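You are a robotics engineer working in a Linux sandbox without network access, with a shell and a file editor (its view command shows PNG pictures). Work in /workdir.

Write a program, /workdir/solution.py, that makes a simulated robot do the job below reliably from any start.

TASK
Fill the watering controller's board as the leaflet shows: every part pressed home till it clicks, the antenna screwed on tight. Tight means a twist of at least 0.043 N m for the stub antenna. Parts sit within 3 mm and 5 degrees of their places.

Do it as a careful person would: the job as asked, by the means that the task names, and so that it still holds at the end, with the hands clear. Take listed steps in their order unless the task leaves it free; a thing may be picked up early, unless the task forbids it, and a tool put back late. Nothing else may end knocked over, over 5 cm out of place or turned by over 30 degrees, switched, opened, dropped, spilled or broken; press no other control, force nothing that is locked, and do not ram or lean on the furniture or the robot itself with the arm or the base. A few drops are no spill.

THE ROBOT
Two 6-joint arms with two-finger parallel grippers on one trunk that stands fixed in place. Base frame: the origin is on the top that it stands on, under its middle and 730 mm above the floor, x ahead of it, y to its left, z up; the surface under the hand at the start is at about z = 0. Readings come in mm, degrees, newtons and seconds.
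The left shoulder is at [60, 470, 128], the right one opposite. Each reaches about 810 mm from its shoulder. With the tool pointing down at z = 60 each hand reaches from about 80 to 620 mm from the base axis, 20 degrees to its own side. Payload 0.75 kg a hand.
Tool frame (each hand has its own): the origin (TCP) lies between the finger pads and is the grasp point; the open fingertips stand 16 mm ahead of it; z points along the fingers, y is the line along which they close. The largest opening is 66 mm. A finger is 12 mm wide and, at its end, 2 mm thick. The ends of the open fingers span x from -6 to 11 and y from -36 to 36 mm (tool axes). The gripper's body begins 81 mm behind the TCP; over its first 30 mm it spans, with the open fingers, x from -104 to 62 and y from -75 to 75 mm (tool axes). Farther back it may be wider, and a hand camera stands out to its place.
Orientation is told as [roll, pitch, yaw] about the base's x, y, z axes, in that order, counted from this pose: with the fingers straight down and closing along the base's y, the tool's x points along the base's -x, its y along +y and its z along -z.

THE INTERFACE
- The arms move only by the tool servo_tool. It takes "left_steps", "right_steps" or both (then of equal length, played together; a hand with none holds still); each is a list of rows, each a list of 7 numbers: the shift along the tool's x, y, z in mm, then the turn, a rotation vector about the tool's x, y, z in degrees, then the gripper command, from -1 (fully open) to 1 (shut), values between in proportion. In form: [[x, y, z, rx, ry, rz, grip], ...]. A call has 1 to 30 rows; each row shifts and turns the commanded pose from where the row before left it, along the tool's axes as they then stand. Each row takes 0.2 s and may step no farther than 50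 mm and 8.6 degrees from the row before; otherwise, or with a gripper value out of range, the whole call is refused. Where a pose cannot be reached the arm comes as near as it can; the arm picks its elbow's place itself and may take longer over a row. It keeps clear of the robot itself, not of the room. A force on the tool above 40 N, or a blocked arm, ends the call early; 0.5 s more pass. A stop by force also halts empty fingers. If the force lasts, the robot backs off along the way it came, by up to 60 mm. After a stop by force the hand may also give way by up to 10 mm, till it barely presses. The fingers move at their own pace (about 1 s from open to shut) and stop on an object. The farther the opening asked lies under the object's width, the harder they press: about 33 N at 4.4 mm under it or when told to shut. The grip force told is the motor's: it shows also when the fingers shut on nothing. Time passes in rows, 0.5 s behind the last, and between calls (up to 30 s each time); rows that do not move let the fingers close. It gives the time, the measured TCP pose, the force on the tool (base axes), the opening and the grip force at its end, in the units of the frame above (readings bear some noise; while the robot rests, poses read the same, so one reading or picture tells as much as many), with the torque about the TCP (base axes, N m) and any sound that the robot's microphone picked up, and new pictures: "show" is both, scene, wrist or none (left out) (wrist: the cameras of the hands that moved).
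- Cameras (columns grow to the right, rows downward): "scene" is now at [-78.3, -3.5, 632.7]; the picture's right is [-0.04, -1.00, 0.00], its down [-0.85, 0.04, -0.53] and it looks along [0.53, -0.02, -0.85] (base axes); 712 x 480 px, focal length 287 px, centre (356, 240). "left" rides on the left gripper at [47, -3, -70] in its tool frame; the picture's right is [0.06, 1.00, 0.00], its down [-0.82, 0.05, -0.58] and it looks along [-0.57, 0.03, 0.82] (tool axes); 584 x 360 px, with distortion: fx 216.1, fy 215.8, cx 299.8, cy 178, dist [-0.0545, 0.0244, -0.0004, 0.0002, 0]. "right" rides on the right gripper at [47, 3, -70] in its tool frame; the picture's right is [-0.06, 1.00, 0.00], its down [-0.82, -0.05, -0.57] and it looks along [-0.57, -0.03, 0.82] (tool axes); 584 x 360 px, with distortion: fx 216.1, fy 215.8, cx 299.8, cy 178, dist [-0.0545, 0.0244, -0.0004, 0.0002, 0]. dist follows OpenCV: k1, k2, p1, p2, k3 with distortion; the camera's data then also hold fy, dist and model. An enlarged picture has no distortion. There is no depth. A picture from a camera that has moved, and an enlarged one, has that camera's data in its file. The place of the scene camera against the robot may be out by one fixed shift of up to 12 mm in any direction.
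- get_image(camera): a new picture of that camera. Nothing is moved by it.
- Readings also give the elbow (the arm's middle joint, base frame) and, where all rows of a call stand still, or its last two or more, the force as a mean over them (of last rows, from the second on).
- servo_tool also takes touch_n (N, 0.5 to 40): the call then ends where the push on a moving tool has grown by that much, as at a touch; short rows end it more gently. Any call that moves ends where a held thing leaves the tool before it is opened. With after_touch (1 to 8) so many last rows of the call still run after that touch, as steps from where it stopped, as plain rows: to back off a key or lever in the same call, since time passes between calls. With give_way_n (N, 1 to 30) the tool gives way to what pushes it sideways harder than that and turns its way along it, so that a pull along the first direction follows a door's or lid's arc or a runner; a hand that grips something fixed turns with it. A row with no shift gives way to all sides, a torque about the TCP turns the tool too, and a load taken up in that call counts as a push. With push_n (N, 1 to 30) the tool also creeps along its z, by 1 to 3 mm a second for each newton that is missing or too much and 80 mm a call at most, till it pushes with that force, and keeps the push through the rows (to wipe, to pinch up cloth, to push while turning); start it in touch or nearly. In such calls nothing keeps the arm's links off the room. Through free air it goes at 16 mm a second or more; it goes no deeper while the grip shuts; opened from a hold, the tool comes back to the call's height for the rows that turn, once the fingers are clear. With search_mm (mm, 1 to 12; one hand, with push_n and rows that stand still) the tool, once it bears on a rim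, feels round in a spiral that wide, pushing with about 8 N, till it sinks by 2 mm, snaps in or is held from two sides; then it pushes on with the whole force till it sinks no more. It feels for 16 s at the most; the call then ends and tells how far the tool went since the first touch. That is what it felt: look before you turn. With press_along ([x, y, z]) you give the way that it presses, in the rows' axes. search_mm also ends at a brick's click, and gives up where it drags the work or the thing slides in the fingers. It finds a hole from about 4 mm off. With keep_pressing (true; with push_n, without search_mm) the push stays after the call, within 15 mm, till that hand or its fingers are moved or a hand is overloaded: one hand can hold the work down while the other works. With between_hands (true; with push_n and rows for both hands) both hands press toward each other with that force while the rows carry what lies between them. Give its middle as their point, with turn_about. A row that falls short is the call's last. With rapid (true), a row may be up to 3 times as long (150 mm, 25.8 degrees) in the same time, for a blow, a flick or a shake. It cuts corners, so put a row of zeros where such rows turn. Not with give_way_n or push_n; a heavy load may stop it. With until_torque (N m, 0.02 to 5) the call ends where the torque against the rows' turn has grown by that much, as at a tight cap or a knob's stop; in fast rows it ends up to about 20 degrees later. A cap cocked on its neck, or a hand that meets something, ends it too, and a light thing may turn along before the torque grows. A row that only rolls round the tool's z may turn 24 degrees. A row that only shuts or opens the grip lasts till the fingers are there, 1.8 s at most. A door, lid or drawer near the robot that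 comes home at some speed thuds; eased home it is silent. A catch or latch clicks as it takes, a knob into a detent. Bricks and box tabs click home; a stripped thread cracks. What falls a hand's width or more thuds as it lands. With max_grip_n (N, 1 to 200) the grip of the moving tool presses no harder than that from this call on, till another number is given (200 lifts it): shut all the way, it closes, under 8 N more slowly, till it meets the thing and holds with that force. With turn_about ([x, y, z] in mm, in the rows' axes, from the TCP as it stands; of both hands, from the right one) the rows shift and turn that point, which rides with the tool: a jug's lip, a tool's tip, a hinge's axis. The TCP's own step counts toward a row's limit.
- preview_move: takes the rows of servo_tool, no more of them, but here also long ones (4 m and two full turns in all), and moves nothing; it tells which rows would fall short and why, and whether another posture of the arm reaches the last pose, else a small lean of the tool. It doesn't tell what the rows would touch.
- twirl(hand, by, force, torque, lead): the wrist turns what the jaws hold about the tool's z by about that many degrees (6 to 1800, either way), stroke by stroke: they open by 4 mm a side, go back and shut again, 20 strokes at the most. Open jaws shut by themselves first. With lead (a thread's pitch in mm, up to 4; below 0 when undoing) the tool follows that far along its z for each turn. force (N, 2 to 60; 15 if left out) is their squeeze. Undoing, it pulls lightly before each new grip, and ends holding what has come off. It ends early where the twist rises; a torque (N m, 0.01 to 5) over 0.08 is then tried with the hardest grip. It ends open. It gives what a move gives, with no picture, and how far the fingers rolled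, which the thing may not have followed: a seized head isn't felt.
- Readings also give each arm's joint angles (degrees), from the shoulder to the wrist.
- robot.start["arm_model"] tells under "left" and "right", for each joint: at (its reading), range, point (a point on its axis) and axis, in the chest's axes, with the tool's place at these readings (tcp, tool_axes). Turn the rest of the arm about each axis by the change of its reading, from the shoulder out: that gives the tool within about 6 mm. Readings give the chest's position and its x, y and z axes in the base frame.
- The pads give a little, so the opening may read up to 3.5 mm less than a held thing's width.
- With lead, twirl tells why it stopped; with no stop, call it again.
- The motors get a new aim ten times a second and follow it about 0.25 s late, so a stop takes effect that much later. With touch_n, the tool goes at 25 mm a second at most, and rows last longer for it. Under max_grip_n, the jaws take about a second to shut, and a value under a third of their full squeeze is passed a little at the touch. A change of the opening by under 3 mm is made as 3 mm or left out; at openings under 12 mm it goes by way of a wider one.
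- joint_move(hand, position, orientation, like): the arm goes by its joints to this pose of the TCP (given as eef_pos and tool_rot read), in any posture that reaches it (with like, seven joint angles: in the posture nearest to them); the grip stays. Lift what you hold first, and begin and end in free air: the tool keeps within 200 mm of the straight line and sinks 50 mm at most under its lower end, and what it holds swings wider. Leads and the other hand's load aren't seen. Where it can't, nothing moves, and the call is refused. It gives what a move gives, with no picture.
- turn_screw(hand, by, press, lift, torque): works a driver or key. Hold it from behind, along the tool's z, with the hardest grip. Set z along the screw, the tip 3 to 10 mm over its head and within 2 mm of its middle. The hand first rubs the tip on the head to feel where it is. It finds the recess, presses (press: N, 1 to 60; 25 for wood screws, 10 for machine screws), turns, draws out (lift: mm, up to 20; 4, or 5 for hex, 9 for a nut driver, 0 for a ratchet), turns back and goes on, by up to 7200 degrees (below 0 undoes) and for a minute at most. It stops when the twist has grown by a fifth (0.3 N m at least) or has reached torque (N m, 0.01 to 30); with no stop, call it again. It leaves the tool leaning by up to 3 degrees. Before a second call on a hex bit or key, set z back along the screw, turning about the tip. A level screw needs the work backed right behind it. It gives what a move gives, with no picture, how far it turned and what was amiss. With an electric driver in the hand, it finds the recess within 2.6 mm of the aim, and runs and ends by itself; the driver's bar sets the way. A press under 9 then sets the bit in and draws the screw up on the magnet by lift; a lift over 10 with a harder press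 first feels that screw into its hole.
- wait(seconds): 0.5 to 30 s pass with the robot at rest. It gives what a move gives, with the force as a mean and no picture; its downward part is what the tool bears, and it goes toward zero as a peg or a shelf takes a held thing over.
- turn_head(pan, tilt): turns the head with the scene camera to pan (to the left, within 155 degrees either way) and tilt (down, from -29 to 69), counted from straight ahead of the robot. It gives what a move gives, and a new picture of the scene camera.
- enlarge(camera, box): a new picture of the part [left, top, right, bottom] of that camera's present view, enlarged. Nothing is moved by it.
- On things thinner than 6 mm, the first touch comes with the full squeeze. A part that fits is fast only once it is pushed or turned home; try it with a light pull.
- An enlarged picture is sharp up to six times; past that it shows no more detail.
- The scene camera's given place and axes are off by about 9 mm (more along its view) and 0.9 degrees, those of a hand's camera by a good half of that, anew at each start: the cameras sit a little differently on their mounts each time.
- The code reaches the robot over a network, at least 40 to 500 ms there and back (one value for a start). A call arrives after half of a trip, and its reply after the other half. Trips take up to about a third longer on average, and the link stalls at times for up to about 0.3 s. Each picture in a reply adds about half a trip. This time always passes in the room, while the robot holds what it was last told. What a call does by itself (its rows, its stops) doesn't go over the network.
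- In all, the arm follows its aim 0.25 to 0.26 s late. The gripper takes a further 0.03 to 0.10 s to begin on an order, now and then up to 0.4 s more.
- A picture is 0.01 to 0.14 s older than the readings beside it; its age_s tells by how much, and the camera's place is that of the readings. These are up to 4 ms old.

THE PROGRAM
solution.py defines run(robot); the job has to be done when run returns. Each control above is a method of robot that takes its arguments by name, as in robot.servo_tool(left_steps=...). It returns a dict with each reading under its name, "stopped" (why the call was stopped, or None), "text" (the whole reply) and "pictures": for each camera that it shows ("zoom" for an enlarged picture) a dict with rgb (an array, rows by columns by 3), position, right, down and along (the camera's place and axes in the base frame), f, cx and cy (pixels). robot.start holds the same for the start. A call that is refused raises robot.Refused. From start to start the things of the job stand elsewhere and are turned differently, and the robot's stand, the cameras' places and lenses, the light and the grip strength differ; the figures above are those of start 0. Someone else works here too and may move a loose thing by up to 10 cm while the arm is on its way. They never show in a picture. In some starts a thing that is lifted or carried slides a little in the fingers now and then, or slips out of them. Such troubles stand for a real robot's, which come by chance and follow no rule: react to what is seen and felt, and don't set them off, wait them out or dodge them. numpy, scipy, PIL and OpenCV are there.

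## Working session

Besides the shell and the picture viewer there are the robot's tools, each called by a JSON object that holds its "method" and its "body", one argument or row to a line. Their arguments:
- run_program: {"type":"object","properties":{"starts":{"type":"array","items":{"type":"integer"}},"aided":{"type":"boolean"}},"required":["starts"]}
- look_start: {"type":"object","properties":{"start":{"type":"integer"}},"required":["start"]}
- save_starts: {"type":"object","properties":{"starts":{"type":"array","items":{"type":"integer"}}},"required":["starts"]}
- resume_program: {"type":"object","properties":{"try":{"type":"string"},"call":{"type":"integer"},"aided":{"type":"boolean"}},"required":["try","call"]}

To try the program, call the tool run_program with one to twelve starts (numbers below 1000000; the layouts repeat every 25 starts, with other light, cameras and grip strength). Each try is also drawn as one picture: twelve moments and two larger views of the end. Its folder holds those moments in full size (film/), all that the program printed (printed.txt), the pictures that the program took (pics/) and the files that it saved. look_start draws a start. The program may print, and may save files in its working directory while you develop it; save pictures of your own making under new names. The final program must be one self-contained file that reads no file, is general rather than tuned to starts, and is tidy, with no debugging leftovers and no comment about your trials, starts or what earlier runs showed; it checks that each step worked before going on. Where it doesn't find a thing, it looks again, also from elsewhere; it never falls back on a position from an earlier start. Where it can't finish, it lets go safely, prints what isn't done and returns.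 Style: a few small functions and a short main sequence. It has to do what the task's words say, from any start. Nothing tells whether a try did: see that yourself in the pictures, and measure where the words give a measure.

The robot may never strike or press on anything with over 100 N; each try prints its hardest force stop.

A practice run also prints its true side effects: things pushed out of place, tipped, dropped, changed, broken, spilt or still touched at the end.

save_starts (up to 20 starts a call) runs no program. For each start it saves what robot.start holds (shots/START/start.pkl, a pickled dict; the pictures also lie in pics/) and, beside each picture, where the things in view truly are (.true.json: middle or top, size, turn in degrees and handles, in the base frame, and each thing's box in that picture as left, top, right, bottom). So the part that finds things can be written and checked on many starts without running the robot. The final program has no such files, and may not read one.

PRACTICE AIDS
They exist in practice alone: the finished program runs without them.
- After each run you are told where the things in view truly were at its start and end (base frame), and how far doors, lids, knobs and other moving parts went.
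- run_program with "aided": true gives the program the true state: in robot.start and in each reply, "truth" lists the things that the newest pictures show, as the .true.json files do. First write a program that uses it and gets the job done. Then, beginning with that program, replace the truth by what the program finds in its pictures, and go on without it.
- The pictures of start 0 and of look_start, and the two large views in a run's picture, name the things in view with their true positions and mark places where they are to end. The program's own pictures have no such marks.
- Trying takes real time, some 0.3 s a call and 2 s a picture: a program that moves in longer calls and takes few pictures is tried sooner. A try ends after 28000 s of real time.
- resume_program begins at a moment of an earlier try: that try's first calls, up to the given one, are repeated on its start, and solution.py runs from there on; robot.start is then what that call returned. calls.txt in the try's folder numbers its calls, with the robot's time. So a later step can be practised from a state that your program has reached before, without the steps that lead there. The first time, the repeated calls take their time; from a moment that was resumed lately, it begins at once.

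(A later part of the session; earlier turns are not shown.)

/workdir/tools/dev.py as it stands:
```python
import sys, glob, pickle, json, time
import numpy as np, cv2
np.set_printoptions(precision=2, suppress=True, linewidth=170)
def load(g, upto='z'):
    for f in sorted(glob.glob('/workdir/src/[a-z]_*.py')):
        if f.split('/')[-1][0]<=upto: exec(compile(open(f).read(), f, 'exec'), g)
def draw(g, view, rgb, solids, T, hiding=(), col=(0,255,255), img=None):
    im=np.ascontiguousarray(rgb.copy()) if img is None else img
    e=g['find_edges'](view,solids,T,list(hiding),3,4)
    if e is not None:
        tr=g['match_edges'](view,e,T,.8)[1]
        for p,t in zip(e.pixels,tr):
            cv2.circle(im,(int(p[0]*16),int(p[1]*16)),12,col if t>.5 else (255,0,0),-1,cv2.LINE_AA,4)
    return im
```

```bash
cd /workdir; cat src/g_search.py src/h_plan.py src/i_bench.py
```

```text
# ---------------------------------------------------------------- finding the parts

@dataclass(eq=False)
class Part:
    name: str
    pose: np.ndarray
    lifted: bool = False
    failures: int = 0

    @property
    def kind(self):
        return KINDS[self.name]

    @property
    def middle(self):
        return apply(self.pose, self.kind.middle)

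    @property
    def solids(self):
        return moved(self.kind.solids, self.pose)

    def covers(self, point, margin):
        return min(s.distance(point) for s in self.solids) < margin


def find_mat(view, camera, board):
    """The mat's pose, sought all round its usual place under the board."""
    usual = inv(camera) @ pose((*apply(board, (0, 40, 0))[:2], MAT_TOP), board[:3, :3])
    guesses = [usual]
    for radius in (450, 500, 560):
        guess = Patch(view, usual[:3, 3], radius, 4).best_place(MAT, usual)[1]
        guesses.append(inv(camera) @ pose(on_level(camera, unit(guess[:3, 3]), MAT_TOP), board[:3, :3]))
    fits = [fit(view, MAT, guess, 16, doubt(30, 5, camera[2, :3], 0.5, 0.1)) for guess in guesses]
    return camera @ max(fits, key=lambda f: f.score).pose


def lying_poses(kind, steady=0):
    """A kind's resting poses under every turn about the vertical: upright, or at least so steady."""
    return [pose(turn=rot([0, 0, turn])) @ rest for rest, margin in kind.rests if margin > steady or rest[2, 2] > 0.99
            for turn in range(0, 1 if kind.round and abs(rest[2, 2]) > 0.9 else 360, 15)]


def usual_poses(kind):
    return lying_poses(kind, 90 if kind.depth == PLUG and len(kind.sockets) > 1 or kind.round else 40)


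def any_poses(kind, step=20):
    """A kind's poses under every turn, each just touching the ground."""
    count = np.arange(int(41000 / step ** 2)) + 0.5
    z, around = 1 - 2 * count / len(count), 2.39996 * count * (not kind.round)
    ups = np.c_[np.sqrt(1 - z * z) * np.cos(around), np.sqrt(1 - z * z) * np.sin(around), z][::1 + 7 * kind.round]
    turns = [rot([0, 0, turn]) @ turn_onto(up, UP) for up in ups for turn in range(0, 360, step)]
    return [pose(-(kind.corners @ R[2]).min() * UP, R) for R in turns]


def search(view, camera, kind, point, ground, poses, radius, hiding=(), beside=(), keep=5):
    """The best fit among poses of a kind near a point; its `merit` ranks it against others."""
    sight = unit(apply(inv(camera), point))
    patch = Patch(view, apply(inv(camera), point), kind.radius + radius, 1.2)
    patch.hide(hiding)
    tries = []
    for T in poses:
        middle = apply(T, kind.middle)
        T = inv(camera) @ shifted(T, on_level(camera, sight, ground + middle[2]) - middle)
        score, T = patch.best_place(kind.solids, T)
        place = apply(T, kind.middle)
        tries.append((score, shifted(T, place * (ground + middle[2] - camera[2, 3]) / (camera[2, :3] @ place) - place)))
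    chosen, fits = [], []
    for score, T in sorted(tries, key=lambda t: -t[0]):
        if score > 110 and len(chosen) < keep and all(apart(T, other)[1] > 25 for other in chosen):
            chosen.append(T)
    reach = int(4 * view.f / apply(inv(camera), point)[2]) + 2
    for T in chosen:
        for height, tilt in ((1, 1.5), (3, 15)):
            prior = doubt(10, 15, camera[2, :3], height, tilt)
            found = fit(view, kind.solids, T, reach, prior, [*hiding, *beside], 0.3 * reach + 1)
            found.merit = found.score * patch.score(kind.solids, found.pose) * (1 if tilt < 5 else 0.95)
            fits.append(found)
    return max(fits, key=lambda f: f.merit, default=Fit(tries[0][1]))


def spots(view, camera, mat, board):
    """Places on the work area where something stands out from the bench, each with how much."""
    small = cv2.resize(view.rgb, None, fx=1 / 8, fy=1 / 8, interpolation=cv2.INTER_AREA)
    plain = cv2.medianBlur(np.uint8(np.clip(small * 120, 0, 255)), 19) / 120
    contrast = norm((view.tones[..., :3] - tones(cv2.resize(plain, tuple(view.size)))) * [1, 1, 0.6], axis=2)
    contrast += np.hypot(*edge_directions(view.tones[..., :3], 0.15)) * 0.5 + np.clip(0.15 * (view.rough - 2), 0, 0.3)
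    pixels = np.dstack(np.meshgrid(*map(np.arange, view.size)))
    points = on_level(camera, view.rays(pixels), MAT_TOP + 5)
    on_mat, on_board = apply(inv(mat), points), apply(inv(board), points)
    free = (on_mat[..., 1] < 175) & (abs(on_mat[..., 0]) < 520) & (points[..., 0] > 60)
    free &= (abs(on_board[..., 0]) > 146) | (abs(on_board[..., 1] - 3) > 108)
    free = np.uint8(free & (norm(abs(points[..., :2]) - shoulder(-1)[:2], axis=2) > 125))
    front = apply(inv(camera) @ mat, [(u, -160, -MAT_TOP / 2) for u in (-400, 400)])
    cv2.line(free, *view.pixels(front).astype(int), 0, 11)
    mass = cv2.GaussianBlur(np.minimum(contrast, 0.6) * np.float32(free), (0, 0), 9)
    while True:
        _, most, _, (column, row) = cv2.minMaxLoc(mass)
        if most < 0.16:
            return
        yield most, points[row, column]
        cv2.circle(mass, (column, row), 27, 0, -1)


def best_view(views, camera, point):
    return min(views, key=lambda v: (abs(v.pixels(apply(inv(camera), point)) / v.size - 0.5)).max())


def drop_to_rest(part, way, terrain):
    """How far a part must slide along a way to just touch the ground."""
    skin = apply(part.pose, part.kind.skin)
    return next((by for by in np.arange(40, -40, -0.25) if terrain.clearance(skin + by * way, 0) >= 0), 0)


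def identify(views, camera, terrain, places, wanted, known, poses_of, least):
    """Parts of the wanted kinds at these places, the most telling fits first."""
    found, wanted = [], list(wanted)
    for names in ({n for n in wanted if KINDS[n].colour in HUES}, {n for n in wanted if KINDS[n].colour not in HUES}):
        candidates, poses = [], {name: poses_of(KINDS[name]) for name in names}
        for point in places:
            sure = [part for seen, part in candidates if seen.score > 0.77]
            if any(part.covers(point, 6) for part in known + found + sure):
                continue
            view = best_view(views, camera, point).around(apply(inv(camera), point), 75)
            near = Patch(view, apply(inv(camera), point), 22).tones
            for name in sorted(names - {part.name for part in sure if wanted.count(part.name) == 1}):
                if likeness(near, KINDS[name].colour).sum() < 60:
                    continue
                seen = search(view, camera, KINDS[name], point, terrain.ground(point), poses[name], 20, keep=3)
                part = Part(name, camera @ seen.pose)
                sight = unit(part.middle - camera[:3, 3])
                candidates.append((seen, Part(name, shifted(part.pose, sight * drop_to_rest(part, sight, terrain)))))
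        for seen, part in sorted(candidates, key=lambda c: -c[0].merit):
            clash = any(other.covers(part.middle, 4) or part.covers(other.middle, 4) for other in known + found)
            if part.name in wanted and seen.score > least and terrain.behind(part.middle) < 5 and not clash:
                wanted.remove(part.name)
                found.append(part)
                note('found', part.name, part.middle, tilt_of(part.pose), seen.score, seen.merit)  #D
    return found


# ---------------------------------------------------------------- planning grips

SLACK = 13.0  # how much wider than a part the fingers open
STANDOFF = 38.0  # from how far the hand looks at a part before it takes it


def robot_feet():
    plates = [disc(*shoulder(side)[:2], across, 0, top, 'dark') for side in SIDES.values()
              for across, top in ((236, 25), (204, 132))]
    return plates + [disc(0, 0, 110, 0, 25, 'dark'), disc(-10, 0, 80, 0, 700, 'dark')]


class Terrain:
    """The height of everything on the bench. What stands behind the mat counts as a steep slope."""
    CELL, CORNER, SIZE = 2.0, np.array([-200, -750]), (550, 750)

    def __init__(self, mat, solids):
        self.places = np.dstack(np.meshgrid(*map(np.arange, self.SIZE), indexing='ij')) * self.CELL + self.CORNER
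        heights = np.zeros(self.SIZE, np.float32)
        for s in sorted(moved(MAT, mat) + robot_feet() + solids, key=lambda s: s.corners[:, 2].max()):
            outline = cv2.convexHull(np.int32(self.cells(s.corners)[:, ::-1]))
            cv2.fillConvexPoly(heights, outline, float(s.corners[:, 2].max()))
        self.mat = mat
        self.heights = np.maximum(heights, np.float32(np.minimum(1.6 * self.behind(self.places), 260)))
        self.widened = {by: cv2.dilate(self.heights, cv2.getStructuringElement(cv2.MORPH_ELLIPSE, (by + 1, by + 1)))
                        for by in (2, 10, 24)}
        self.widened[0] = cv2.erode(heights, np.ones((3, 3)))

    def behind(self, points):
        """How far points lie behind the mat's back edge."""
        return (points[..., :2] - self.mat[:2, 3]) @ self.mat[:2, 1] - 160

    def ground(self, point):
        return point[2] - self.clearance(point[None], 0)

    def cells(self, points):
        return np.clip(np.round((points[..., :2] - self.CORNER) / self.CELL).astype(int), 0, np.array(self.SIZE) - 1)

    def clearance(self, points, by):
        """The least height of each set of points over whatever lies within `by` mm of them."""
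        cells = self.cells(points)
        return (points[..., 2] - self.widened[by][cells[..., 0], cells[..., 1]]).min(-1)

    def free_spot(self, near):
        """The middle of a level, empty patch close to a place."""
        flat = cv2.morphologyEx(self.heights, cv2.MORPH_GRADIENT, np.ones((3, 3))) < 0.5
        room = cv2.distanceTransform(np.uint8(flat), cv2.DIST_L2, 5) * self.CELL
        worth = np.minimum(room, 45) + 0.3 * np.minimum(room, 90) - 0.2 * norm(self.places - near[:2], axis=2)
        best = np.unravel_index(np.where((self.heights < MAT_TOP + 1) & (self.places[..., 0] > 90), worth, -999).argmax(),
                                self.SIZE)
        return np.r_[self.places[best], self.heights[best]]


def finger_points(width):
    """Points on the fingers, both shut on that width and opened for it."""
    return np.vstack([FINGER_POINTS + [0, gap / 2, 0] * np.sign(FINGER_POINTS[:, 1:2] + 1e-6)
                      for gap in (width, width + SLACK)])


@dataclass
class Grip:
    pose: np.ndarray  # of the tool in the part's frame
    width: float
    cost: float
    firm: bool  # good for pressing the part home


@functools.cache
def grips(name):
    """All ways to take a part by two opposite faces with the fingers clear of the rest of it."""
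    kind, found = KINDS[name], []
    for solid in kind.holds:
        lengthwise = not any(solid is s for s in kind.solids)
        others = [s for s in kind.solids if s is not solid and s.marked and not kind.round and not lengthwise]
        frames = [rot([0, 0, turn]) for turn in range(0, 360, 30 if kind.round else 90)]
        for frame, lean in itertools.product([rot([90, 0, 0]), rot([-90, 0, 0])] if lengthwise else frames,
                                             range(-180, 180, 10)):
            R = frame @ rot([0, lean, 0]) @ DOWN
            width, tip = np.ptp(solid.corners @ R[:, 1]), TIP * [not kind.round or lean != 0, 1, 1]
            firm = solid is kind.handle and abs(lean) <= kind.upright
            clear = []
            for depth in (4, 2.5, 1.2, 0, -1.2, -2.5) if width < 66 - SLACK else ():
                G = pose(solid.middle + depth * R[:, 2] - R @ tip, R)
                if all(s.distance(apply(G, finger_points(width))).min() > 1.4 for s in others):
                    clear.append(Grip(G, width, 0.2 * (4 - depth) + (solid is not kind.handle), firm))
            found += clear[:4]
    return found


def grip_costs(arms, terrain, name, P):
    """For each arm and grip, how awkward it is with the part at this pose; infinite if it won't do."""
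    options = grips(name)
    costs = np.full((len(arms), len(options)), np.inf)
    T = P @ np.array([grip.pose for grip in options])
    rows = np.flatnonzero(T[:, 2, 2] < -0.45)
    T = T[rows]
    back, lifted = T @ pose(-STANDOFF * UP), pose(STANDOFF * UP) @ T
    strain = np.array([np.max([arm.strain(way) for way in (T, back, lifted)], axis=0) for arm in arms])
    for row, tool, effort in zip(rows, T, strain.T):
        if np.isfinite(effort).any():
            costs[:, row] = effort + hand_cost(terrain, tool, options[row].width)
    return costs


def hand_cost(terrain, T, width):
    """Grows with the hand's lean and its nearness to other things; infinite where it would touch."""
    body = terrain.clearance(apply(T, BODY_POINTS), 10) - 4
    if body < 0:
        return np.inf
    tips = terrain.clearance(apply(T, finger_points(width)), 2) - 1
    return np.inf if tips < 0 else 3 * (1 + T[2, 2]) + 1.5 * np.exp(-tips) + 1.5 * np.exp(-body / 6)


@dataclass
class Move:
    arm: Arm
    grip: Grip
    target: np.ndarray
    final: bool


def resting_places(terrain, part):
    """Poses in which a part could be put down for a new grip, each with the risk that it tips."""
    anchors = [part.middle, (150, 0), (300, 260), (300, -260)]
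    spots = {tuple(terrain.free_spot(np.array(anchor, float))) for anchor in anchors}
    for spot, (rest, margin), turn in itertools.product(sorted(spots), part.kind.rests, range(0, 360, 30)):
        if margin > 7:
            T = pose(turn=rot([0, 0, turn])) @ rest
            yield shifted(T, spot - apply(T, part.kind.middle) * [1, 1, 0]), 30 / margin


class Planner:
    """Ways of one part to any of its goals, by way of the bench if one grip won't do."""

    def __init__(self, arms, terrain, part, goals):
        self.arms, self.terrain, self.part, self.goals = arms, terrain, part, list(goals)
        self.options = grips(part.name)
        self.holding = np.array([2 * grip.cost for grip in self.options])
        self.seating = np.array([2 * self.costs(goal) for goal in goals])
        self.seating[..., [not grip.firm for grip in self.options]] = np.inf

    def costs(self, P):
        return grip_costs(self.arms, self.terrain, self.part.name, P)

    def places(self):
        """Poses on the bench, with what it takes to put the part there and the risk of that."""
        places, risks = zip(*resting_places(self.terrain, self.part))
        return list(places), np.array([self.costs(place) for place in places]), np.array(risks) + 5

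    def onward(self):
        """For each goal or place, arm and grip: the cost from having the part in that grip to the end."""
        _, placing, risks = self.places
        onward = self.seating
        for _ in range(3):
            lying = (placing + onward.min(0) + self.holding).min((1, 2)) + risks
            onward = np.concatenate([self.seating, placing + lying[:, None, None]])
        return onward

    def first_move(self, shunned):
        taking = self.costs(self.part.pose) + self.holding
        taking += [[shunned(arm, grip) for grip in self.options] for arm in self.arms]
        targets, total = self.goals, taking + self.seating
        if total.min() > 12 and np.isfinite(taking.min()):
            targets, total = self.goals + self.places[0], taking + self.onward()
        if not np.isfinite(total.min()):
            raise Trouble(f'no way to get the {self.part.name} to its place')
        target, a, n = np.unravel_index(total.argmin(), total.shape)
        note('plan', self.arms[a].hand, n, self.options[n].width, 'lean', 180 - tilt_of(self.part.pose @ self.options[n].pose), 180 - tilt_of(targets[target] @ self.options[n].pose), 'to', targets[target][:3, 3], tilt_of(targets[target]), 'cost', total.min())  #D
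        return Move(self.arms[a], self.options[n], targets[target], target < len(self.goals))


# ---------------------------------------------------------------- the bench

class Bench:
    """What is known of the board and of the things around it."""

    def __init__(self, rig):
        self.rig, self.arms = rig, [Arm(rig, hand) for hand in SIDES]
        self.camera = self.board = self.mat = None
        self.loose, self.seated, self.fixtures, self.mistaken = [], [], [], []

    @property
    def fitted(self):
        """The solids of the seated parts, in the board's frame."""
        return [s for part in self.seated for s in part.solids]

    def terrain(self, without=None, parts=True):
        board = [s for s in BOARD if s.colour != 'line'] + self.fitted
        others = [s for part in self.loose if part is not without and parts for s in part.solids]
        return Terrain(self.mat, moved(board, self.board) + self.fixtures + others)

    def park(self, keep=None):
        for arm in self.arms:
            if arm is not keep and not arm.parked:
                arm.local = np.eye(4)
                if self.mat is None:
                    arm.jump(parking(arm))
                else:
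                    arm.travel(parking(arm), self.terrain())
                arm.parked = True

    def see_board(self):
        """Find the board from the head. The first time, this also settles where that camera is."""
        self.park()
        picture = self.rig.call('get_image', camera='scene')['pictures']['scene']
        whole = View(picture, self.rig.greys['scene'])
        camera = camera_pose(picture) if self.camera is None else self.camera
        guesses = [*board_guesses(whole, camera), *[self.board] * (self.board is not None)]
        if not guesses:
            raise Trouble('the board is not in view')
        view = self.rig.zoom('scene', apply(inv(camera), guesses[0][:3, 3]), 1150)
        found = max((search_board(view, inv(camera) @ guess, [], 25, self.fitted) for guess in guesses),
                    key=lambda f: f.score)
        note('board', found.score, (camera @ found.pose)[:3, 3])  #D
        if found.score < 0.45:
            raise Trouble('the board is not clear to see')
        self.board = level(camera @ found.pose)
        if self.camera is None:
            self.camera = self.board @ inv(found.pose)
            self.mat = find_mat(whole, self.camera, self.board)

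    def set_up(self):
        """Find the board and calibrate both arms on it, anew where it has been moved meanwhile."""
        self.park()
        self.rig.call('turn_head', pan=0, tilt=58)
        self.see_board()
        for arm in self.arms:
            for _ in range(4):
                board = self.board
                good = calibrate(arm, board)
                self.see_board()
                if good and (apart(board, self.board) < (1.5, 0.7)).all():
                    break
            else:
                raise Trouble(f'the {arm.hand} arm could not be calibrated')

    @property
    def missing(self):
        """The kinds of the parts that are neither seated nor known to lie somewhere."""
        names = [name for name, kind in KINDS.items() for _ in kind.seats]
        for part in self.loose + self.seated:
            names.remove(part.name)
        return names

    def gather(self, views, camera, places, poses_of, least):
        """Look for the missing parts at these places in the views."""
        wanted = self.missing + ['holder'] * (not self.fixtures)
        wanted = [name for name in wanted if name != 'antenna' or self.fixtures]
        known = self.loose + self.mistaken + [Part(part.name, self.board @ part.pose) for part in self.seated]
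        for part in identify(views, camera, self.terrain(parts=False), places, wanted, known, poses_of, least):
            if part.name == 'holder':
                self.fixtures, part = moved(HOLDER, part.pose), Part('antenna', part.pose @ IN_HOLDER)
            self.loose.append(part)

    def survey(self, name):
        """Look over the bench from the head, ever more thoroughly till a part of that kind is found."""
        self.see_board()
        views = [self.rig.zoom('scene', apply(inv(self.camera), (x, y, 15)), 1100)
                 for x in (190, 420) for y in (310, 0, -310)]
        places = [spot for view in views for spot in spots(view, self.camera, self.mat, self.board)
                  if best_view(views, self.camera, spot[1]) is view]
        places = [point for _, point in sorted(places, key=lambda spot: -spot[0])]
        self.gather(views, self.camera, places, usual_poses, 0.77)
        for poses_of in (lying_poses, any_poses):
            self.gather(views, self.camera, places, poses_of, 0.5)
            if any(part.name == name for part in self.loose):
                return
```

```bash
cd /workdir; cat src/j_work.py; cat exp/debug.py; cat tools/build.py tools/sub.py tools/replay.py
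```

```text
# ---------------------------------------------------------------- taking a part

def go(bench, arm, T, part=None):
    """Bring a hand to a pose, the other arm being out of the way."""
    bench.park(keep=arm)
    if (apart(arm.tool, T) < (25, 15)).all():
        return arm.glide(T)
    arm.local = np.eye(4)
    if not np.isfinite(arm.joints(T)).all():
        raise Trouble('the place is out of reach')
    arm.travel(arm.joints(T), bench.terrain(part))


def viewpoints(bench, point, seen_from):
    """An arm and a pose for a look at a point, from another side than those before."""
    terrain, options = bench.terrain(), []
    for arm, turn, lean in itertools.product(bench.arms, range(0, 360, 30), (0, 20, -20)):
        R = rot([0, 0, turn]) @ rot([0, lean, 0]) @ DOWN
        T = pose(point - R[:, 2] * 75, R)
        sight = unit((T @ arm.mount)[:3, 3] - point)
        alike = max([sight @ unit(eye - point) for eye in seen_from], default=0)
        options.append((arm.strain(T) + hand_cost(terrain, T, 50) + arm.parked + 10 * alike, len(options), arm, T))
    cost, _, arm, T = min(options)
    if not np.isfinite(cost):
        raise Trouble('no view of the place')
    return arm, T


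def sight(bench, arm, part):
    """Fit the part in the hand's picture, and tell whether that can be trusted."""
    kind, camera, terrain = part.kind, arm.camera, bench.terrain(part)
    view = arm.look(part.middle, 500).around(apply(inv(camera), part.middle), 90)
    ground = apply(part.pose, kind.corners)[:, 2].min()
    beside = moved(bench.fixtures, inv(camera))
    seen = Fit(np.eye(4), merit=-np.inf)
    for poses in ([shifted(part.pose, -ground * UP)] + lying_poses(kind), any_poses(kind)):
        if seen.score < 0.65:
            again = search(view, camera, kind, part.middle, ground, poses, 14, arm.own_fingers(), beside, 6)
            seen = max(seen, again, key=lambda f: f.merit)
    found = Part(part.name, squared(kind, camera @ seen.pose))
    agrees = norm(apply(found.pose, kind.corners) - apply(part.pose, kind.corners), axis=1).max() < 10 \
        or kind.round and norm(found.middle - part.middle) < 8
    note('sight', part.name, seen.score, seen.merit, 'moved', found.middle - part.middle, apart(found.pose, part.pose)[1], 'tilt', tilt_of(found.pose), 'drop', drop_to_rest(found, -UP, terrain), pic=(view, kind.solids, seen.pose))  #D
    if seen.score > 0.45:
        drop = drop_to_rest(found, -UP, terrain)
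        correction = pose(-UP * drop * (abs(drop) < 4))
        part.pose, arm.local = correction @ found.pose, correction @ arm.local
    return seen.score > (0.48 if agrees else 0.65)


def squared(kind, T):
    """A round part's pose with its x axis level, as its turn about its own axis is of no account."""
    if not kind.round:
        return T
    across = np.cross(UP, T[:3, 2]) if abs(T[2, 2]) < 0.98 else np.cross([0, 1, 0], T[:3, 2])
    return pose(T[:3, 3], np.c_[unit(across), np.cross(T[:3, 2], unit(across)), T[:3, 2]])


def locate(bench, arm, part):
    """Make sure of the part's pose, from other sides if need be. One that isn't there is forgotten."""
    eyes = []
    while not sight(bench, arm, part):
        eyes.append(arm.camera[:3, 3])
        if len(eyes) == 3:
            bench.loose.remove(part)
            raise Trouble(f'the {part.name} is not where it was seen')
        arm, T = viewpoints(bench, part.middle, eyes)
        go(bench, arm, T)


def approach(bench, part, goals, failed):
    """Bring a hand up to the part, till the look from there bears the planned move out."""
    looked = None
    for _ in range(6):
        def shunned(arm, grip):
            return 4 * failed.count(id(grip)) - 1.5 * (looked == (arm, id(grip)))
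        try:
            move = plan(bench.arms, bench.terrain(part), part, goals, shunned)
            arm, ready = move.arm, part.pose @ move.grip.pose @ pose(-STANDOFF * UP)
            if looked and not arm.parked and (apart(arm.tool, ready) < (12, 12)).all():
                return move
            looked = arm, id(move.grip)
        except Trouble:
            if looked:
                raise
            arm, ready = viewpoints(bench, part.middle, [])
            looked = arm, None
        go(bench, arm, ready)
        locate(bench, arm, part)
    raise Trouble(f'no steady view of the {part.name}')


def see_held(arm, kind, held, view):
    """The pose of the part between the fingers, where it may have slid or turned."""
    closing, hiding = arm.mount[1, :3], arm.own_fingers()
    prior = doubt(3, 8, closing, 1, 3)
    seen = fit(view, kind.solids, inv(arm.mount) @ held, 14, prior, hiding)
    if seen.score < 0.68:
        patch = Patch(view, apply(inv(arm.mount) @ held, kind.middle), kind.radius + 12)
        patch.hide(hiding)
        for turn in (0, -12, 12, -25, 25, -40, 40):
            guess = inv(arm.mount) @ pose(TIP, rot([0, turn, 0])) @ pose(-TIP) @ held
            again = fit(view, kind.solids, patch.best_place(kind.solids, guess)[1], 14, prior, hiding)
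            seen = again if again.score > seen.score + 0.03 else seen
    note('held', seen.score, offset(arm.mount @ seen.pose, held), 'gap', arm.reading('finger_gap'), pic=(view, kind.solids, seen.pose, hiding))  #D
    if seen.score < 0.4:
        return held
    found = arm.mount @ seen.pose
    if kind.round:
        found[:3, :3] = turn_onto(held[:3, 2], found[:3, 2]) @ held[:3, :3]
    arm.load = apply(found, kind.corners)
    return found


def look_ahead(arm):
    return arm.look(apply(arm.tool, (0, 0, 35)), 420)


def take(arm, part, grip):
    """Grip the part and lift it; tells its pose in the hand."""
    T = part.pose @ grip.pose
    arm.set_gap(grip.width + SLACK)
    arm.glide(T @ pose(-13 * UP))
    arm.glide(T, 5)
    if norm(arm.miss(T)) > 1.6:
        arm.glide(T)
    note('at part', arm.miss(T))  #D
    held = inv(arm.tool) @ part.pose
    arm.set_gap(0)
    note('gripped', arm.reading('finger_gap'), grip.width, arm.miss(T))  #D
    if abs(arm.reading('finger_gap') + 1.3 - grip.width) > 3:
        raise Trouble(f'the fingers did not close well on the {part.name}')
    held[1, 3] = inv(grip.pose)[1, 3]
    arm.load = apply(held, part.kind.corners)
    arm.glide(shifted(arm.tool, STANDOFF * UP), 13)
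    return see_held(arm, part.kind, held, look_ahead(arm))


def let_go(arm):
    """Open the fingers a little and draw the hand back."""
    arm.set_gap(min(arm.reading('finger_gap') + SLACK + 1.3, 66))
    arm.load = np.zeros((0, 3))
    arm.glide(arm.tool @ pose(-STANDOFF * UP), 13)


def put_down(bench, arm, part, held, target):
    """Set the part down on the bench for a new grip."""
    go(bench, arm, shifted(target, 30 * UP) @ inv(held), part)
    held = see_held(arm, part.kind, held, look_ahead(arm))
    arm.glide(shifted(target, 8 * UP) @ inv(held))
    arm.glide(shifted(target, -0.7 * UP) @ inv(held), 4)
    note('put', offset(arm.tool @ held, target), arm.reading('force'))  #D
    part.pose = target
    let_go(arm)


# ---------------------------------------------------------------- seating a part

def see_seat(bench, arm, kind, held):
    """Fit the held part and the board in one picture, and correct the arm by it."""
    view = look_ahead(arm)
    held = see_held(arm, kind, held, view)
    hiding, guess = arm.own_fingers() + moved(kind.solids, inv(arm.mount) @ held), inv(arm.camera) @ bench.board
    seen = fit(view, BOARD + bench.fitted, guess, 14, doubt(3, 1), hiding)
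    if seen.score < 0.6:
        seen = max(seen, search_board(view, guess, hiding, 15, bench.fitted), key=lambda f: f.score)
    note('seat', seen.score, seen.marks, offset(arm.camera @ seen.pose, bench.board), pic=(view, BOARD + bench.fitted, seen.pose, hiding))  #D
    if seen.score < 0.5 or apart(arm.camera @ seen.pose, bench.board)[0] > 9:
        return None
    arm.local = bench.board @ inv(arm.camera @ seen.pose) @ arm.local
    return held


def misfit(arm, kind, held, S):
    """How far the held part's plugs are out of line with the seat, and how high above it."""
    feet = kind.corners[kind.corners[:, 2] < 0.1]
    off = apply(inv(S) @ arm.tool @ held, feet) - feet
    return (norm(off.mean(0)[:2]) if kind.round else norm(off[:, :2], axis=1).max()), off[:, 2].mean()


def line_up(bench, arm, part, held, seat):
    """Bring the part just over its socket; tells its pose in the hand."""
    kind = part.kind
    for _ in range(3):
        go(bench, arm, bench.board @ seat @ pose(32 * UP) @ inv(held), part)
        seen = see_seat(bench, arm, kind, held)
        if seen is not None:
            break
        bench.see_board()
    else:
        raise Trouble('the seat is not clear to see')
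    held, S = seen, bench.board @ seat
    for attempt in range(4):
        arm.glide(S @ pose((kind.depth + 3.5) * UP) @ inv(held), 10)
        if attempt < 2:
            held = see_seat(bench, arm, kind, held)
        if held is None:
            raise Trouble('the seat is not clear to see')
        note('over', offset(inv(S) @ arm.tool @ held, np.eye(4)), misfit(arm, kind, held, S))  #D
        if misfit(arm, kind, held, S)[0] < 0.8:
            break
    return held


def press(arm, point, before):
    """Push straight down at a point of the tool, harder step by step, till there is a click."""
    push, steps = yielding(arm.q, arm.side, point, -4 * UP), 0
    try:
        while arm.rig.clicks == before and steps < 7:
            arm.lead(push)
            steps += 1
            note('push', 4 * steps, arm.tool[:3, 3], arm.reading('force'))  #D
        arm.lead(-steps * push)
    except Trouble:
        note('push stopped')  #D
        pass
    return arm.rig.clicks > before


def plug_in(bench, arm, part, held, seat):
    """Line the part up and press it home; tells whether it clicked."""
    before = arm.rig.clicks
    for _ in range(3):
        held = line_up(bench, arm, part, held, seat)
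        S = bench.board @ seat
        arm.glide(S @ inv(held), 3)
        note('down', offset(inv(S) @ arm.tool @ held, np.eye(4)), arm.reading('force'))  #D
        if press(arm, held[:3, 3], before):
            note('home', offset(inv(S) @ arm.tool @ held, np.eye(4)))  #D
            see_seat(bench, arm, part.kind, held)  #D
            return True
        arm.glide(shifted(arm.tool, 20 * UP), 7)
    return False


def screw_on(bench, arm, part, held, seat):
    held = line_up(bench, arm, part, held, seat)
    S = bench.board @ seat
    arm.glide(S @ inv(held), 3)
    note('down', offset(inv(S) @ arm.tool @ held, np.eye(4)), arm.reading('force'))  #D
    for _ in range(2):
        arm.aim = None
        reply = arm.rig.call('twirl', hand=arm.hand, by=1080, force=15, torque=0.06, lead=0.7)
        note('twirl', offset(inv(S) @ arm.tool @ held, np.eye(4)), txt(reply))  #D
        look_ahead(arm)  #D
    return True


def recover(bench):
    """After a mishap: free the hands and draw them up."""
    for arm in bench.arms:
        if not arm.parked:
            try:
                let_go(arm)
            except Trouble:
                arm.load = np.zeros((0, 3))


def fill(bench, name, place):
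    """Put a part of this kind on the seat at that place of the board."""
    kind, failed = KINDS[name], []
    seat = pose((*place, kind.sits))
    for _ in range(12):
        try:
            if not any(part.name == name for part in bench.loose):
                bench.survey(name)
            goals = [bench.board @ seat @ pose(turn=rot([0, 0, turn])) for turn in range(0, 360, 90 if kind.round else 360)]
            parts = [part for part in bench.loose if part.name == name]
            if not parts:
                raise Trouble(f'no {name} is to be seen')
            part = min(parts, key=lambda part: (not part.handled, -part.middle[1]))
            part.handled = True
            note('=====', name, place, part.middle)  #D
            move = approach(bench, part, goals, failed)
            failed.append(id(move.grip))
            held = take(move.arm, part, move.grip)
            if not move.final:
                put_down(bench, move.arm, part, held, move.target)
                continue
            seat = inv(bench.board) @ move.target
            if (screw_on if name == 'antenna' else plug_in)(bench, move.arm, part, held, seat):
                bench.loose.remove(part)
                bench.seated.append(Part(name, seat))
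                let_go(move.arm)
                return
            put_down(bench, move.arm, part, held, part.pose)
        except Trouble as trouble:
            note('TROUBLE', trouble)  #D
            recover(bench)
    raise Trouble(f'the {name} could not be seated')


def run(robot):
    bench = Bench(Rig(robot))
    bench.set_up()
    for name, kind in KINDS.items():
        for place in kind.seats:
            try:
                fill(bench, name, place)
            except Trouble as trouble:
                print('Not done:', trouble)
    bench.park()
import pickle, time, traceback
np.set_printoptions(precision=1, suppress=True, linewidth=250)
STATE=dict(rig=None,n=0,calls=0,t0=time.time())
def tilt_of(T): return float(np.degrees(np.arccos(np.clip(T[2,2],-1,1))))
def txt(r): return ' | '.join(l for l in r['text'].split('\n') if not l.startswith(('left_','right_','left joints','right joints','left elbow','right elbow','chest','head','time','stops so','truth')))[:500]
def _fmt(a):
    if isinstance(a,(float,np.floating)): return f'{a:.2f}'
    if isinstance(a,(list,tuple)) and len(a) and not isinstance(a[0],str): return str(np.array(a,float))
    return str(a)
def note(*a,pic=None):
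    rig=STATE['rig']; tag=''
    if pic is not None:
        STATE['n']+=1; tag=f" #{STATE['n']}"; v=pic[0]; im=np.ascontiguousarray(v.picture['rgb'].copy())
        pickle.dump(dict(pic=dict(v.picture,rgb=cv2.imencode('.png',im)[1]),grey=v.grey,pose=pic[2],tag=a[0],name=STATE.get('name'),cams={h:(x.camera,x.mount,x.reading('finger_gap')) for h,x in STATE.get('arms',{}).items() if not x.parked}),open(f"v{STATE['n']:03d}.pkl",'wb'))
        e=find_edges(v,pic[1],pic[2],list(pic[3]) if len(pic)>3 else [],3,5)
        if e is not None:
            for p,t in zip(e.pixels,match_edges(v,e,pic[2],.8)[1]): cv2.circle(im,(int(p[0]*16),int(p[1]*16)),12,(0,255,255) if t>.5 else (255,0,0),-1,cv2.LINE_AA,4)
        cv2.putText(im,tag,(3,18),0,.6,(255,255,0),2); cv2.imwrite(f"v{STATE['n']:03d}.jpg",im[...,::-1])
    if a[0]=='=====': STATE['name']=a[1]
    with open('log.txt','a') as f: f.write(f"{STATE['calls']} {rig.readings['time'] if rig else 0:.0f}s "+' '.join(map(_fmt,a))+tag+'\n')
    if a[0]=='TROUBLE': STATE.setdefault('troubles',[]).append(f"{STATE['calls']}:{STATE.get('name','')[:5]}:{str(a[1])[:60]}")
_call=Rig.call
def _spy(self,name,**k):
    STATE['rig']=self; r=_call(self,name,**k); STATE['calls']+=1
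    t=txt(r) if name in('servo_tool','joint_move') else ''
    if r['stopped'] or 'heard' in t or 'short' in t: note('  reply',name,t)
    return r
Rig.call=_spy
_binit=Bench.__init__
def _bi(self,rig): _binit(self,rig); STATE['arms']={a.hand:a for a in self.arms}; STATE['bench']=self
Bench.__init__=_bi
_run=run
def run(robot):
    try: _run(robot)
    except Exception: note('CRASH',traceback.format_exc()); print(traceback.format_exc()[-600:])
    print('seated',len(STATE['bench'].seated),'real',round(time.time()-STATE['t0']),STATE.get('troubles',[])[:8])
import sys,glob,re
# build.py UPTO [extra files]: concatenate src modules up to a letter, plus extras, into solution.py; UPTO=final strips '#D' lines
final=sys.argv[1]=='final'
txt=''.join(open(f).read() for f in sorted(glob.glob('/workdir/src/[a-z]_*.py')) if final or f.split('/')[-1][0]<=sys.argv[1])
if final: txt=''.join(l for l in txt.splitlines(True) if not l.rstrip().endswith('#D'))
txt+=''.join('\n\n'+open(f).read() for f in sys.argv[2:])
open('/workdir/solution.py','w').write(txt); compile(txt,'s','exec'); print(txt.count('\n'),'lines')
def sub(f,a,b,n=1):
    f=f if '/' in f else [x for x in __import__('glob').glob(f'/workdir/src/{f}_*.py')][0]
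    s=open(f).read(); assert a in s,(f,a); open(f,'w').write(s.replace(a,b) if n==0 else s.replace(a,b,n))
import sys,os,re; sys.path.insert(0,'/workdir/tools')
from dev import *
from mont import mont
load(globals(),'j')
LOG=[]
def note(*a,pic=None): LOG.append(a)
def tilt_of(T): return float(np.degrees(np.arccos(np.clip(T[2,2],-1,1))))
def pic(f):
    j=json.load(open(f)); j['rgb']=np.ascontiguousarray(cv2.imread(f.replace('.json','.png'))[...,::-1]); return j
class FakeArm(Arm):
    def __init__(s,hand): s.hand,s.side=hand,SIDES[hand]; s.base,s.zero,s.local,s.parked=np.eye(4),np.zeros(6),np.eye(4),True; s.part=s.held=None; s.mount=pose((47,0,-70),np.array([[0,1,0],[-.82,0,-.572],[-.572,0,.82]]).T)
class FakeRig:
    def __init__(s,run):
        fs=[f for f in sorted(glob.glob(f'/workdir/runs/{run}/pics/*.json'),key=lambda f:int(f.split('/')[-1].split('_')[0]))][:90]
        js=[json.load(open(f)) for f in fs]; keep=[(f,j) for f,j in zip(fs,js) if j['position'][2]>500]
        s.greys={'scene':bench_grey(pic(keep[0][0])['rgb'])}
        k=next(i for i in range(len(keep)) if all('zoom' in f for f,_ in keep[i:i+7]))
        s.q=[f for f,_ in keep[k-1:k+7]]
    def call(s,name,**k): return dict(pictures=dict(scene=pic(s.q.pop(0))))
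    def zoom(s,*a): return View(pic(s.q.pop(0)),s.greys['scene'])
def bench_of(run,name='terminal block'):
    b=object.__new__(Bench); b.rig=FakeRig(run); b.arms=[FakeArm(h) for h in SIDES]
    b.camera=b.board=b.mat=None; b.loose,b.seated,b.fixtures,b.mistaken=[],[],[],[]
    b.survey(name); return b
def getv(f):
    d=pickle.load(open(f,'rb')); return d,View(dict(d['pic'],rgb=cv2.imdecode(d['pic']['rgb'],1)),d['grey'])
```

```bash
cd /workdir; wc -l runs/014_start2*/log.txt; grep -n -A60 "===== knob" runs/014_start28/log.txt | cut -c1-220 | head -150
```

```text
   988 runs/014_start26/log.txt
   626 runs/014_start28/log.txt
  1614 total
517:575 956s ===== knob [ 82. -68.] [ 433.  -158.8   19.3]
518-575 956s plan right 936 19.40 lean 0.61 0.00 to [ 207.7 -100.3   31.5] 0.00 cost 0.20
519-577 960s sight knob 0.76 231.22 moved [-2.3  0.7 -5.1] 1.65 tilt 0.74 drop -5.25 #177
520-577 960s plan right 650 19.40 lean 0.74 0.00 to [ 207.7 -100.3   31.5] 0.00 cost 1.89
521-579 964s sight knob 0.71 229.46 moved [ 0.9  2.4 -0.8] 0.40 tilt 0.40 drop -6.00 #178
522-579 964s plan right 650 19.40 lean 0.40 0.00 to [ 207.7 -100.3   31.5] 0.00 cost 1.17
523-583 970s at part [5.4 2.  2.7]
524-584 971s gripped 17.00 19.40 [6.4 2.7 2.9]
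525-586 972s held 0.68 [-0.  -0.1  0.2 -0.5  3.5  0. ] gap 17.00 #179
526-588 975s held 0.65 [-0.   0.  -0.2  0.2 -0.3 -0. ] gap 17.00 #180
527-588 975s seat 0.77 510.81 [ 0.1  0.1  0.2 -0.1  0.  -0. ] #181
528-590 977s held 0.62 [-0.1  0.2  0.3  0.4  0.9  0. ] gap 17.00 #182
529-590 977s seat 0.77 475.05 [-0.   0.4 -0.  -0.   0.   0. ] #183
530-590 977s over [-2.  -0.2 12.9 -0.5 -0.5  0.1] [ 2.  12.9]
531-592 978s held 0.65 [ 0.1 -0.   0.   0.1  0.6  0. ] gap 17.00 #184
532-592 978s seat 0.76 499.67 [ 0.   0.  -0.1 -0.1 -0.   0. ] #185
533-592 978s over [ 1.3 -0.7 12.3 -0.5 -0.3 -0.3] [ 1.5 12.3]
534-593 980s over [ 0.3 -1.  12.4 -0.3 -0.3  0.3] [ 1.  12.4]
535-594 981s over [-0.4  0.6 14.9  0.5  0.4 -0.1] [ 0.7 14.9]
536-595 983s down [ 2.3 -0.3  2.9  0.  -0.3 -0.1] [ 0.  -0.7 14.4]
537-596 984s push 4 [ 211.6 -103.2   59.8] [ 0.2 -1.4 17.4]
538-597 985s push 8 [ 211.9 -103.5   59.2] [-1.2 -4.9 17.2]
539-598 986s push 12 [ 212.8 -105.3   55.4] [ 1.2  0.3 16.3]
540-599 987s push 16 [ 214.  -110.3   47.5] [ 3.  -2.7  9. ]
541-600 988s push 20 [ 211.4 -112.4   42.6] [ 2.8  3.2 11.1]
542-601 990s push 24 [ 211.3 -112.6   42.5] [ 3.3  2.9 16.3]
543-602 990s push 28 [ 211.1 -112.9   42.4] [ 3.2  3.7 18.7]
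544-606 994s held 0.69 [ -1.7   0.3  -1.9  -1.  -28.2   0.4] gap 16.70 #186
545-606 994s seat 0.76 502.94 [-0.4 -0.2 -0.3 -0.   0.1  0. ] #187
546-608 996s held 0.91 [ 0.7 -0.  -1.  -0.   0.2 -0.1] gap 16.70 #188
547-608 996s seat 0.85 506.48 [ 0.6 -0.2  0.5  0.2  0.1 -0.1] #189
548-608 996s over [-0.8 -1.4 14.1 -0.2 -0.3  0.3] [ 1.6 14.1]
549-610 998s held 0.92 [ 0.1 -0.  -0.3 -0.  -0.2  0.4] gap 16.70 #190
550-610 998s seat 0.86 518.97 [-0.2  0.3 -0.2 -0.   0.   0.1] #191
551-610 998s over [-0.9  1.6 13.2  0.2  0.   0. ] [ 1.8 13.2]
552-611 1000s over [ 1.  -1.9 11.4 -0.2  0.1 -0.4] [ 2.2 11.4]
553-612 1001s over [ 1.2  2.1 14.2  0.4 -0.1 -0.2] [ 2.4 14.2]
554-613 1002s down [ 0.3 -1.5  3.  -0.3 -0.2  0.3] [0.  0.4 9.8]
555-614 1004s push 4 [204.3 -95.8  55.5] [-0.5 -4.2 13.4]
556-615 1005s push 8 [205.3 -97.4  51. ] [2.  4.1 6.5]
557-616 1006s push 12 [205.4 -96.8  46.9] [ 2.7  1.3 11.9]
558-617 1007s push 16 [205.2 -96.8  45.9] [ 3.6  4.6 16. ]
559-618 1008s push 20 [205.  -96.9  45.6] [ 4.2  4.7 20.3]
560-619 1009s push 24 [205.1 -96.9  43.4] [ 4.3  3.  20.6]
561-620 1010s   reply servo_tool heard: snap
562-620 1010s push 28 [205.4 -97.2  42.4] [ 5.1  3.8 23.9]
563-621 1011s home [  1.5  -3.6 -10.1  -0.3   0.3  -0.5]
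564-622 1011s held 0.70 [-3.5 -0.5 -1.2 -0.2  0.3 -0.3] gap 17.00 #192
565-622 1011s seat 0.78 414.89 [ 0.  -0.5  0.4 -0.   0.1  0.1] #193
566:624 1014s ===== knob [118. -68.] [ 396.7 -272.2   19.3]
567-624 1014s plan right 504 19.40 lean 0.54 0.00 to [ 208.2 -136.3   31.5] 0.00 cost 0.17
568-626 1017s sight knob 0.48 130.99 moved [  6.6 -14.2  -1.7] 108.78 tilt 98.47 drop -4.50 #194
569-628 1025s sight knob 0.69 208.96 moved [-7.4  8.  -7.2] 108.80 tilt 3.40 drop -9.50 #195
570-628 1025s TROUBLE no way to get the knob to its place
571:630 1032s ===== knob [118. -68.] [ 395.9 -278.3   10.3]
572-632 1042s sight knob 0.76 187.41 moved [2.7 8.1 0.8] 3.48 tilt 1.04 drop -8.25 #196
573-632 1042s TROUBLE no way to get the knob to its place
574:634 1048s ===== knob [118. -68.] [ 398.5 -270.2   11.1]
575-636 1054s sight knob 0.77 175.09 moved [-0.2 -0.4 -0.6] 0.49 tilt 1.29 drop -9.00 #197
576-636 1054s TROUBLE no way to get the knob to its place
577:638 1061s ===== knob [118. -68.] [ 398.4 -270.6   10.5]
578-640 1067s sight knob 0.73 147.78 moved [ 0.3 -0.  -0.4] 0.23 tilt 1.51 drop -9.25 #198
579-640 1067s TROUBLE no way to get the knob to its place
580:642 1074s ===== knob [118. -68.] [ 398.7 -270.7   10.1]
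581-644 1081s sight knob 0.68 157.73 moved [-2.9  2.   0.6] 0.82 tilt 1.67 drop -8.75 #199
582-644 1081s TROUBLE no way to get the knob to its place
583:646 1088s ===== knob [118. -68.] [ 395.8 -268.7   10.7]
584-648 1095s sight knob 0.75 135.09 moved [ 3.  -1.9 -0.1] 0.73 tilt 1.40 drop -8.75 #200
585-648 1095s TROUBLE no way to get the knob to its place
586:650 1101s ===== knob [118. -68.] [ 398.8 -270.6   10.6]
587-652 1108s sight knob 0.69 163.32 moved [-3.   1.7 -0. ] 0.70 tilt 1.72 drop -9.00 #201
588-652 1108s TROUBLE no way to get the knob to its place
589:654 1115s ===== knob [118. -68.] [ 395.8 -268.9   10.6]
590-656 1121s sight knob 0.75 149.00 moved [ 2.7 -1.7  0.2] 0.83 tilt 1.48 drop -8.75 #202
591-656 1121s TROUBLE no way to get the knob to its place
592:658 1128s ===== knob [118. -68.] [ 398.5 -270.6   10.8]
593-660 1134s sight knob 0.75 148.92 moved [ 0.   0.3 -0.5] 0.18 tilt 1.52 drop -9.25 #203
594-660 1134s TROUBLE no way to get the knob to its place
595:662 1140s ===== knob [118. -68.] [ 398.5 -270.2   10.3]
596-664 1146s sight knob 0.74 151.64 moved [ 0.1  0.1 -0.1] 0.05 tilt 1.50 drop -9.25 #204
597-664 1146s TROUBLE no way to get the knob to its place
598:666 1153s ===== knob [118. -68.] [ 398.7 -270.2   10.2]
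599-668 1160s sight knob 0.71 187.66 moved [-2.8  1.7  0.1] 0.39 tilt 1.28 drop -9.25 #205
600-668 1160s TROUBLE no way to get the knob to its place
601:670 1167s ===== knob [118. -68.] [ 395.9 -268.5   10.3]
602-672 1174s sight knob 0.74 135.54 moved [ 3.  -2.   0.2] 0.51 tilt 1.14 drop -9.00 #206
603-672 1174s TROUBLE no way to get the knob to its place
604-674 1181s ===== antenna [108.  73.] [ 362.3 -335.6   47.1]
605-674 1181s plan right 1656 12.66 lean 1.66 0.00 to [ 349.1 -124.5   32. ] 0.00 cost 0.11
606-676 1186s sight antenna 0.83 391.53 moved [ 1.3 -0.9 -1. ] 179.46 tilt 0.33 drop -12.00 #207
607-676 1186s plan right 1656 12.66 lean 0.33 0.00 to [ 349.1 -124.5   32. ] 0.00 cost -1.39
608-678 1193s sight antenna 0.80 387.65 moved [-0.6  0.5 -0.2] 0.70 tilt 0.40 drop -12.00 #208
609-678 1193s plan right 1656 12.66 lean 0.40 0.00 to [ 349.1 -124.5   32. ] 0.00 cost -1.39
610-681 1198s at part [-0.8 -0.7 -0.5]
611-682 1199s gripped 11.60 12.66 [-0.7 -0.9 -0.9]
612-684 1201s held 0.85 [ 0.   0.1 -0.7 -0.2 -1.6 -0.3] gap 11.60 #209
613-686 1207s held 0.78 [-0.3 -0.   0.2  0.  -0.1 -0.2] gap 11.60 #210
614-686 1207s seat 0.78 221.56 [-0.  -0.2 -0.4 -0.3  0.   0.1] #211
615-688 1209s held 0.74 [ 0.9  0.1  0.1 -0.1  0.8  0. ] gap 11.60 #212
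616-688 1209s seat 0.80 169.53 [ 0.3  0.4 -0.1 -0.2  0.2 -0. ] #213
617-688 1209s over [0.9 0.5 8.1 0.3 0.8 0.5] [1.  8.1]
618-690 1210s held 0.74 [ 0.1  0.1 -0.5 -0.1 -0.5  0.2] gap 11.60 #214
619-690 1210s seat 0.79 152.98 [-0.1 -0.3  0.2  0.   0.2  0. ] #215
620-690 1210s over [-1.9  0.5 11.7  0.  -0.5 -0.5] [ 1.9 11.7]
621-691 1212s over [0.7 0.6 8.8 0.1 0.  0. ] [0.9 8.8]
622-692 1213s over [-0.3 -0.6 10.1 -0.1  0.1  0. ] [ 0.7 10.1]
623-693 1215s down [-0.4  0.9  2.6 -0.1  0.1 -0.1] [ 2.3  2.8 12.8]
624-694 1318s twirl [  -1.3    7.8  -10.8   -0.2    0.8 -164.2] fingers rolled: 495.0 | strokes: 7
625-696 1334s   reply twirl 
626-696 1334s twirl [ -0.8   1.1 -11.7   1.2  -0.9 130.7] fingers rolled: 39.0 | strokes: 2 | stopped: the twist at the wrist rose to the torque asked for
```

```bash
cd /workdir; cat tmp/t_sv.py tmp/t_plan2.py; cat exp/e15.py | head -40
```

```text
exec(open('/workdir/tools/replay.py').read())
for run in sys.argv[1:]:
    LOG.clear(); t=time.time(); b=bench_of(run)
    print(run,len(b.loose),b.missing,round(time.time()-t),[(l[1][:4],*l[2].round().astype(int).tolist(),round(l[3]),round(float(l[4]),2),round(l[5])) for l in LOG if l[0]=='found' and (l[1][:4] in 'term' or l[4]<.7)])
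    pickle.dump((b.board,b.mat,b.fixtures and [s.corners for s in b.fixtures],[(p.name,p.pose) for p in b.loose]),open(f'tmp/bench_{run}.pkl','wb'))
exec(open('/workdir/tools/replay.py').read())
def bench_from(run):
    b=object.__new__(Bench); b.arms=[FakeArm(h) for h in SIDES]; b.seated=[]; b.mistaken=[]
    b.board,b.mat,fx,parts=pickle.load(open(f'tmp/bench_{run}.pkl','rb')); b.fixtures=[Solid(c,'dark') for c in fx]; b.loose=[Part(*p) for p in parts]; return b
def play(b,tag):
    out=[]; t=time.time()
    for name,kind in KINDS.items():
        for place in kind.seats:
            goals=[b.board@pose((*place,kind.sits),rot([0,0,a])) for a in kind.turns]
            for part in sorted([p for p in b.loose if p.name==name],key=lambda p:-p.middle[1]):
                s=''; p0=part.middle
                try:
                    for _ in range(5):
                        LOG.clear(); m=Planner(b.arms,b.terrain(part),part,goals).first_move(lambda a,g:0); s+=f'{m.arm.hand[0]}{LOG[-1][-1]:.0f}'
                        if m.final: break
                        part.pose=m.target
                    if len(s)>3 or float(s[1:])>6: out.append(f'{name[:4]}:{s}')
                    break
                except Trouble: out.append(f'{name[:4]}FAIL{s}{p0[:2].round()}')
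            b.loose.remove(part); b.seated.append(Part(name,pose((*place,kind.sits))))
    print(tag,round(time.time()-t),'s',' '.join(out),flush=True)
if __name__=='__main__':
    for run in sys.argv[1:]: play(bench_from(run),run)
def _run(robot):
    bench = Bench(Rig(robot)); out=dict(hyst=[],prev=[])
    bench.set_up(); bench.survey('knob')
    out.update(board=bench.board,mat=bench.mat,fix=[s.corners for s in bench.fixtures],parts=[(p.name,p.pose) for p in bench.loose],
               arms=[(a.base,a.zero,a.mount) for a in bench.arms])
    rng=np.random.default_rng(int(abs(bench.board[0,3])*1000))
    for arm in bench.arms:
        for (u,v),R in (((60,-50),DOWN),((20,72),rot([0,-45,0])@DOWN)):
            T=pose(apply(bench.board,(arm.side*u,v,70)),R)
            go(bench,arm,T)
            band=slack(arm.q,arm.side)[1]; rec=[(arm.aim,arm.q)]
            for k in [.33]*9+[-.33]*12+[1]*4+[-2.3,-.3,-.3,2.3,.3,.3]:
                arm.lead(band*k); rec.append((arm.aim,arm.q))
            arm.rig.call('wait',seconds=3); rec.append((arm.aim,arm.q))
            out['hyst'].append((arm.hand,band,rec))
        bench.park()
        for n in range(40):
            az=rng.uniform(-20,90); d=rot([0,0,arm.side*az])[:,0]; h=rng.uniform(15,70)
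            R=rot(rot([0,0,rng.uniform(0,360)])[:,0]*rng.uniform(0,45)*(n%2))@rot([0,0,rng.uniform(0,360)])@DOWN
            Ts=[pose(shoulder(arm.side)*[1,1,0]+d*r+h*UP,R) for r in np.arange(340,100,-8.5)]
            if not np.isfinite(arm.strain(Ts[0])): continue
            Ts=[forward(arm.aim,arm.side)]+Ts
            rows=[[*map(float,offset(inv(a)@b,np.eye(4))),-1.] for a,b in zip(Ts,Ts[1:])]
            try: r=arm.rig.call('preview_move',**{arm.hand+'_steps':rows}); out['prev'].append((arm.side,Ts[1:],r['text']))
            except Trouble as t: note('x',t)
    pickle.dump(out,open('data.pkl','wb'))
```

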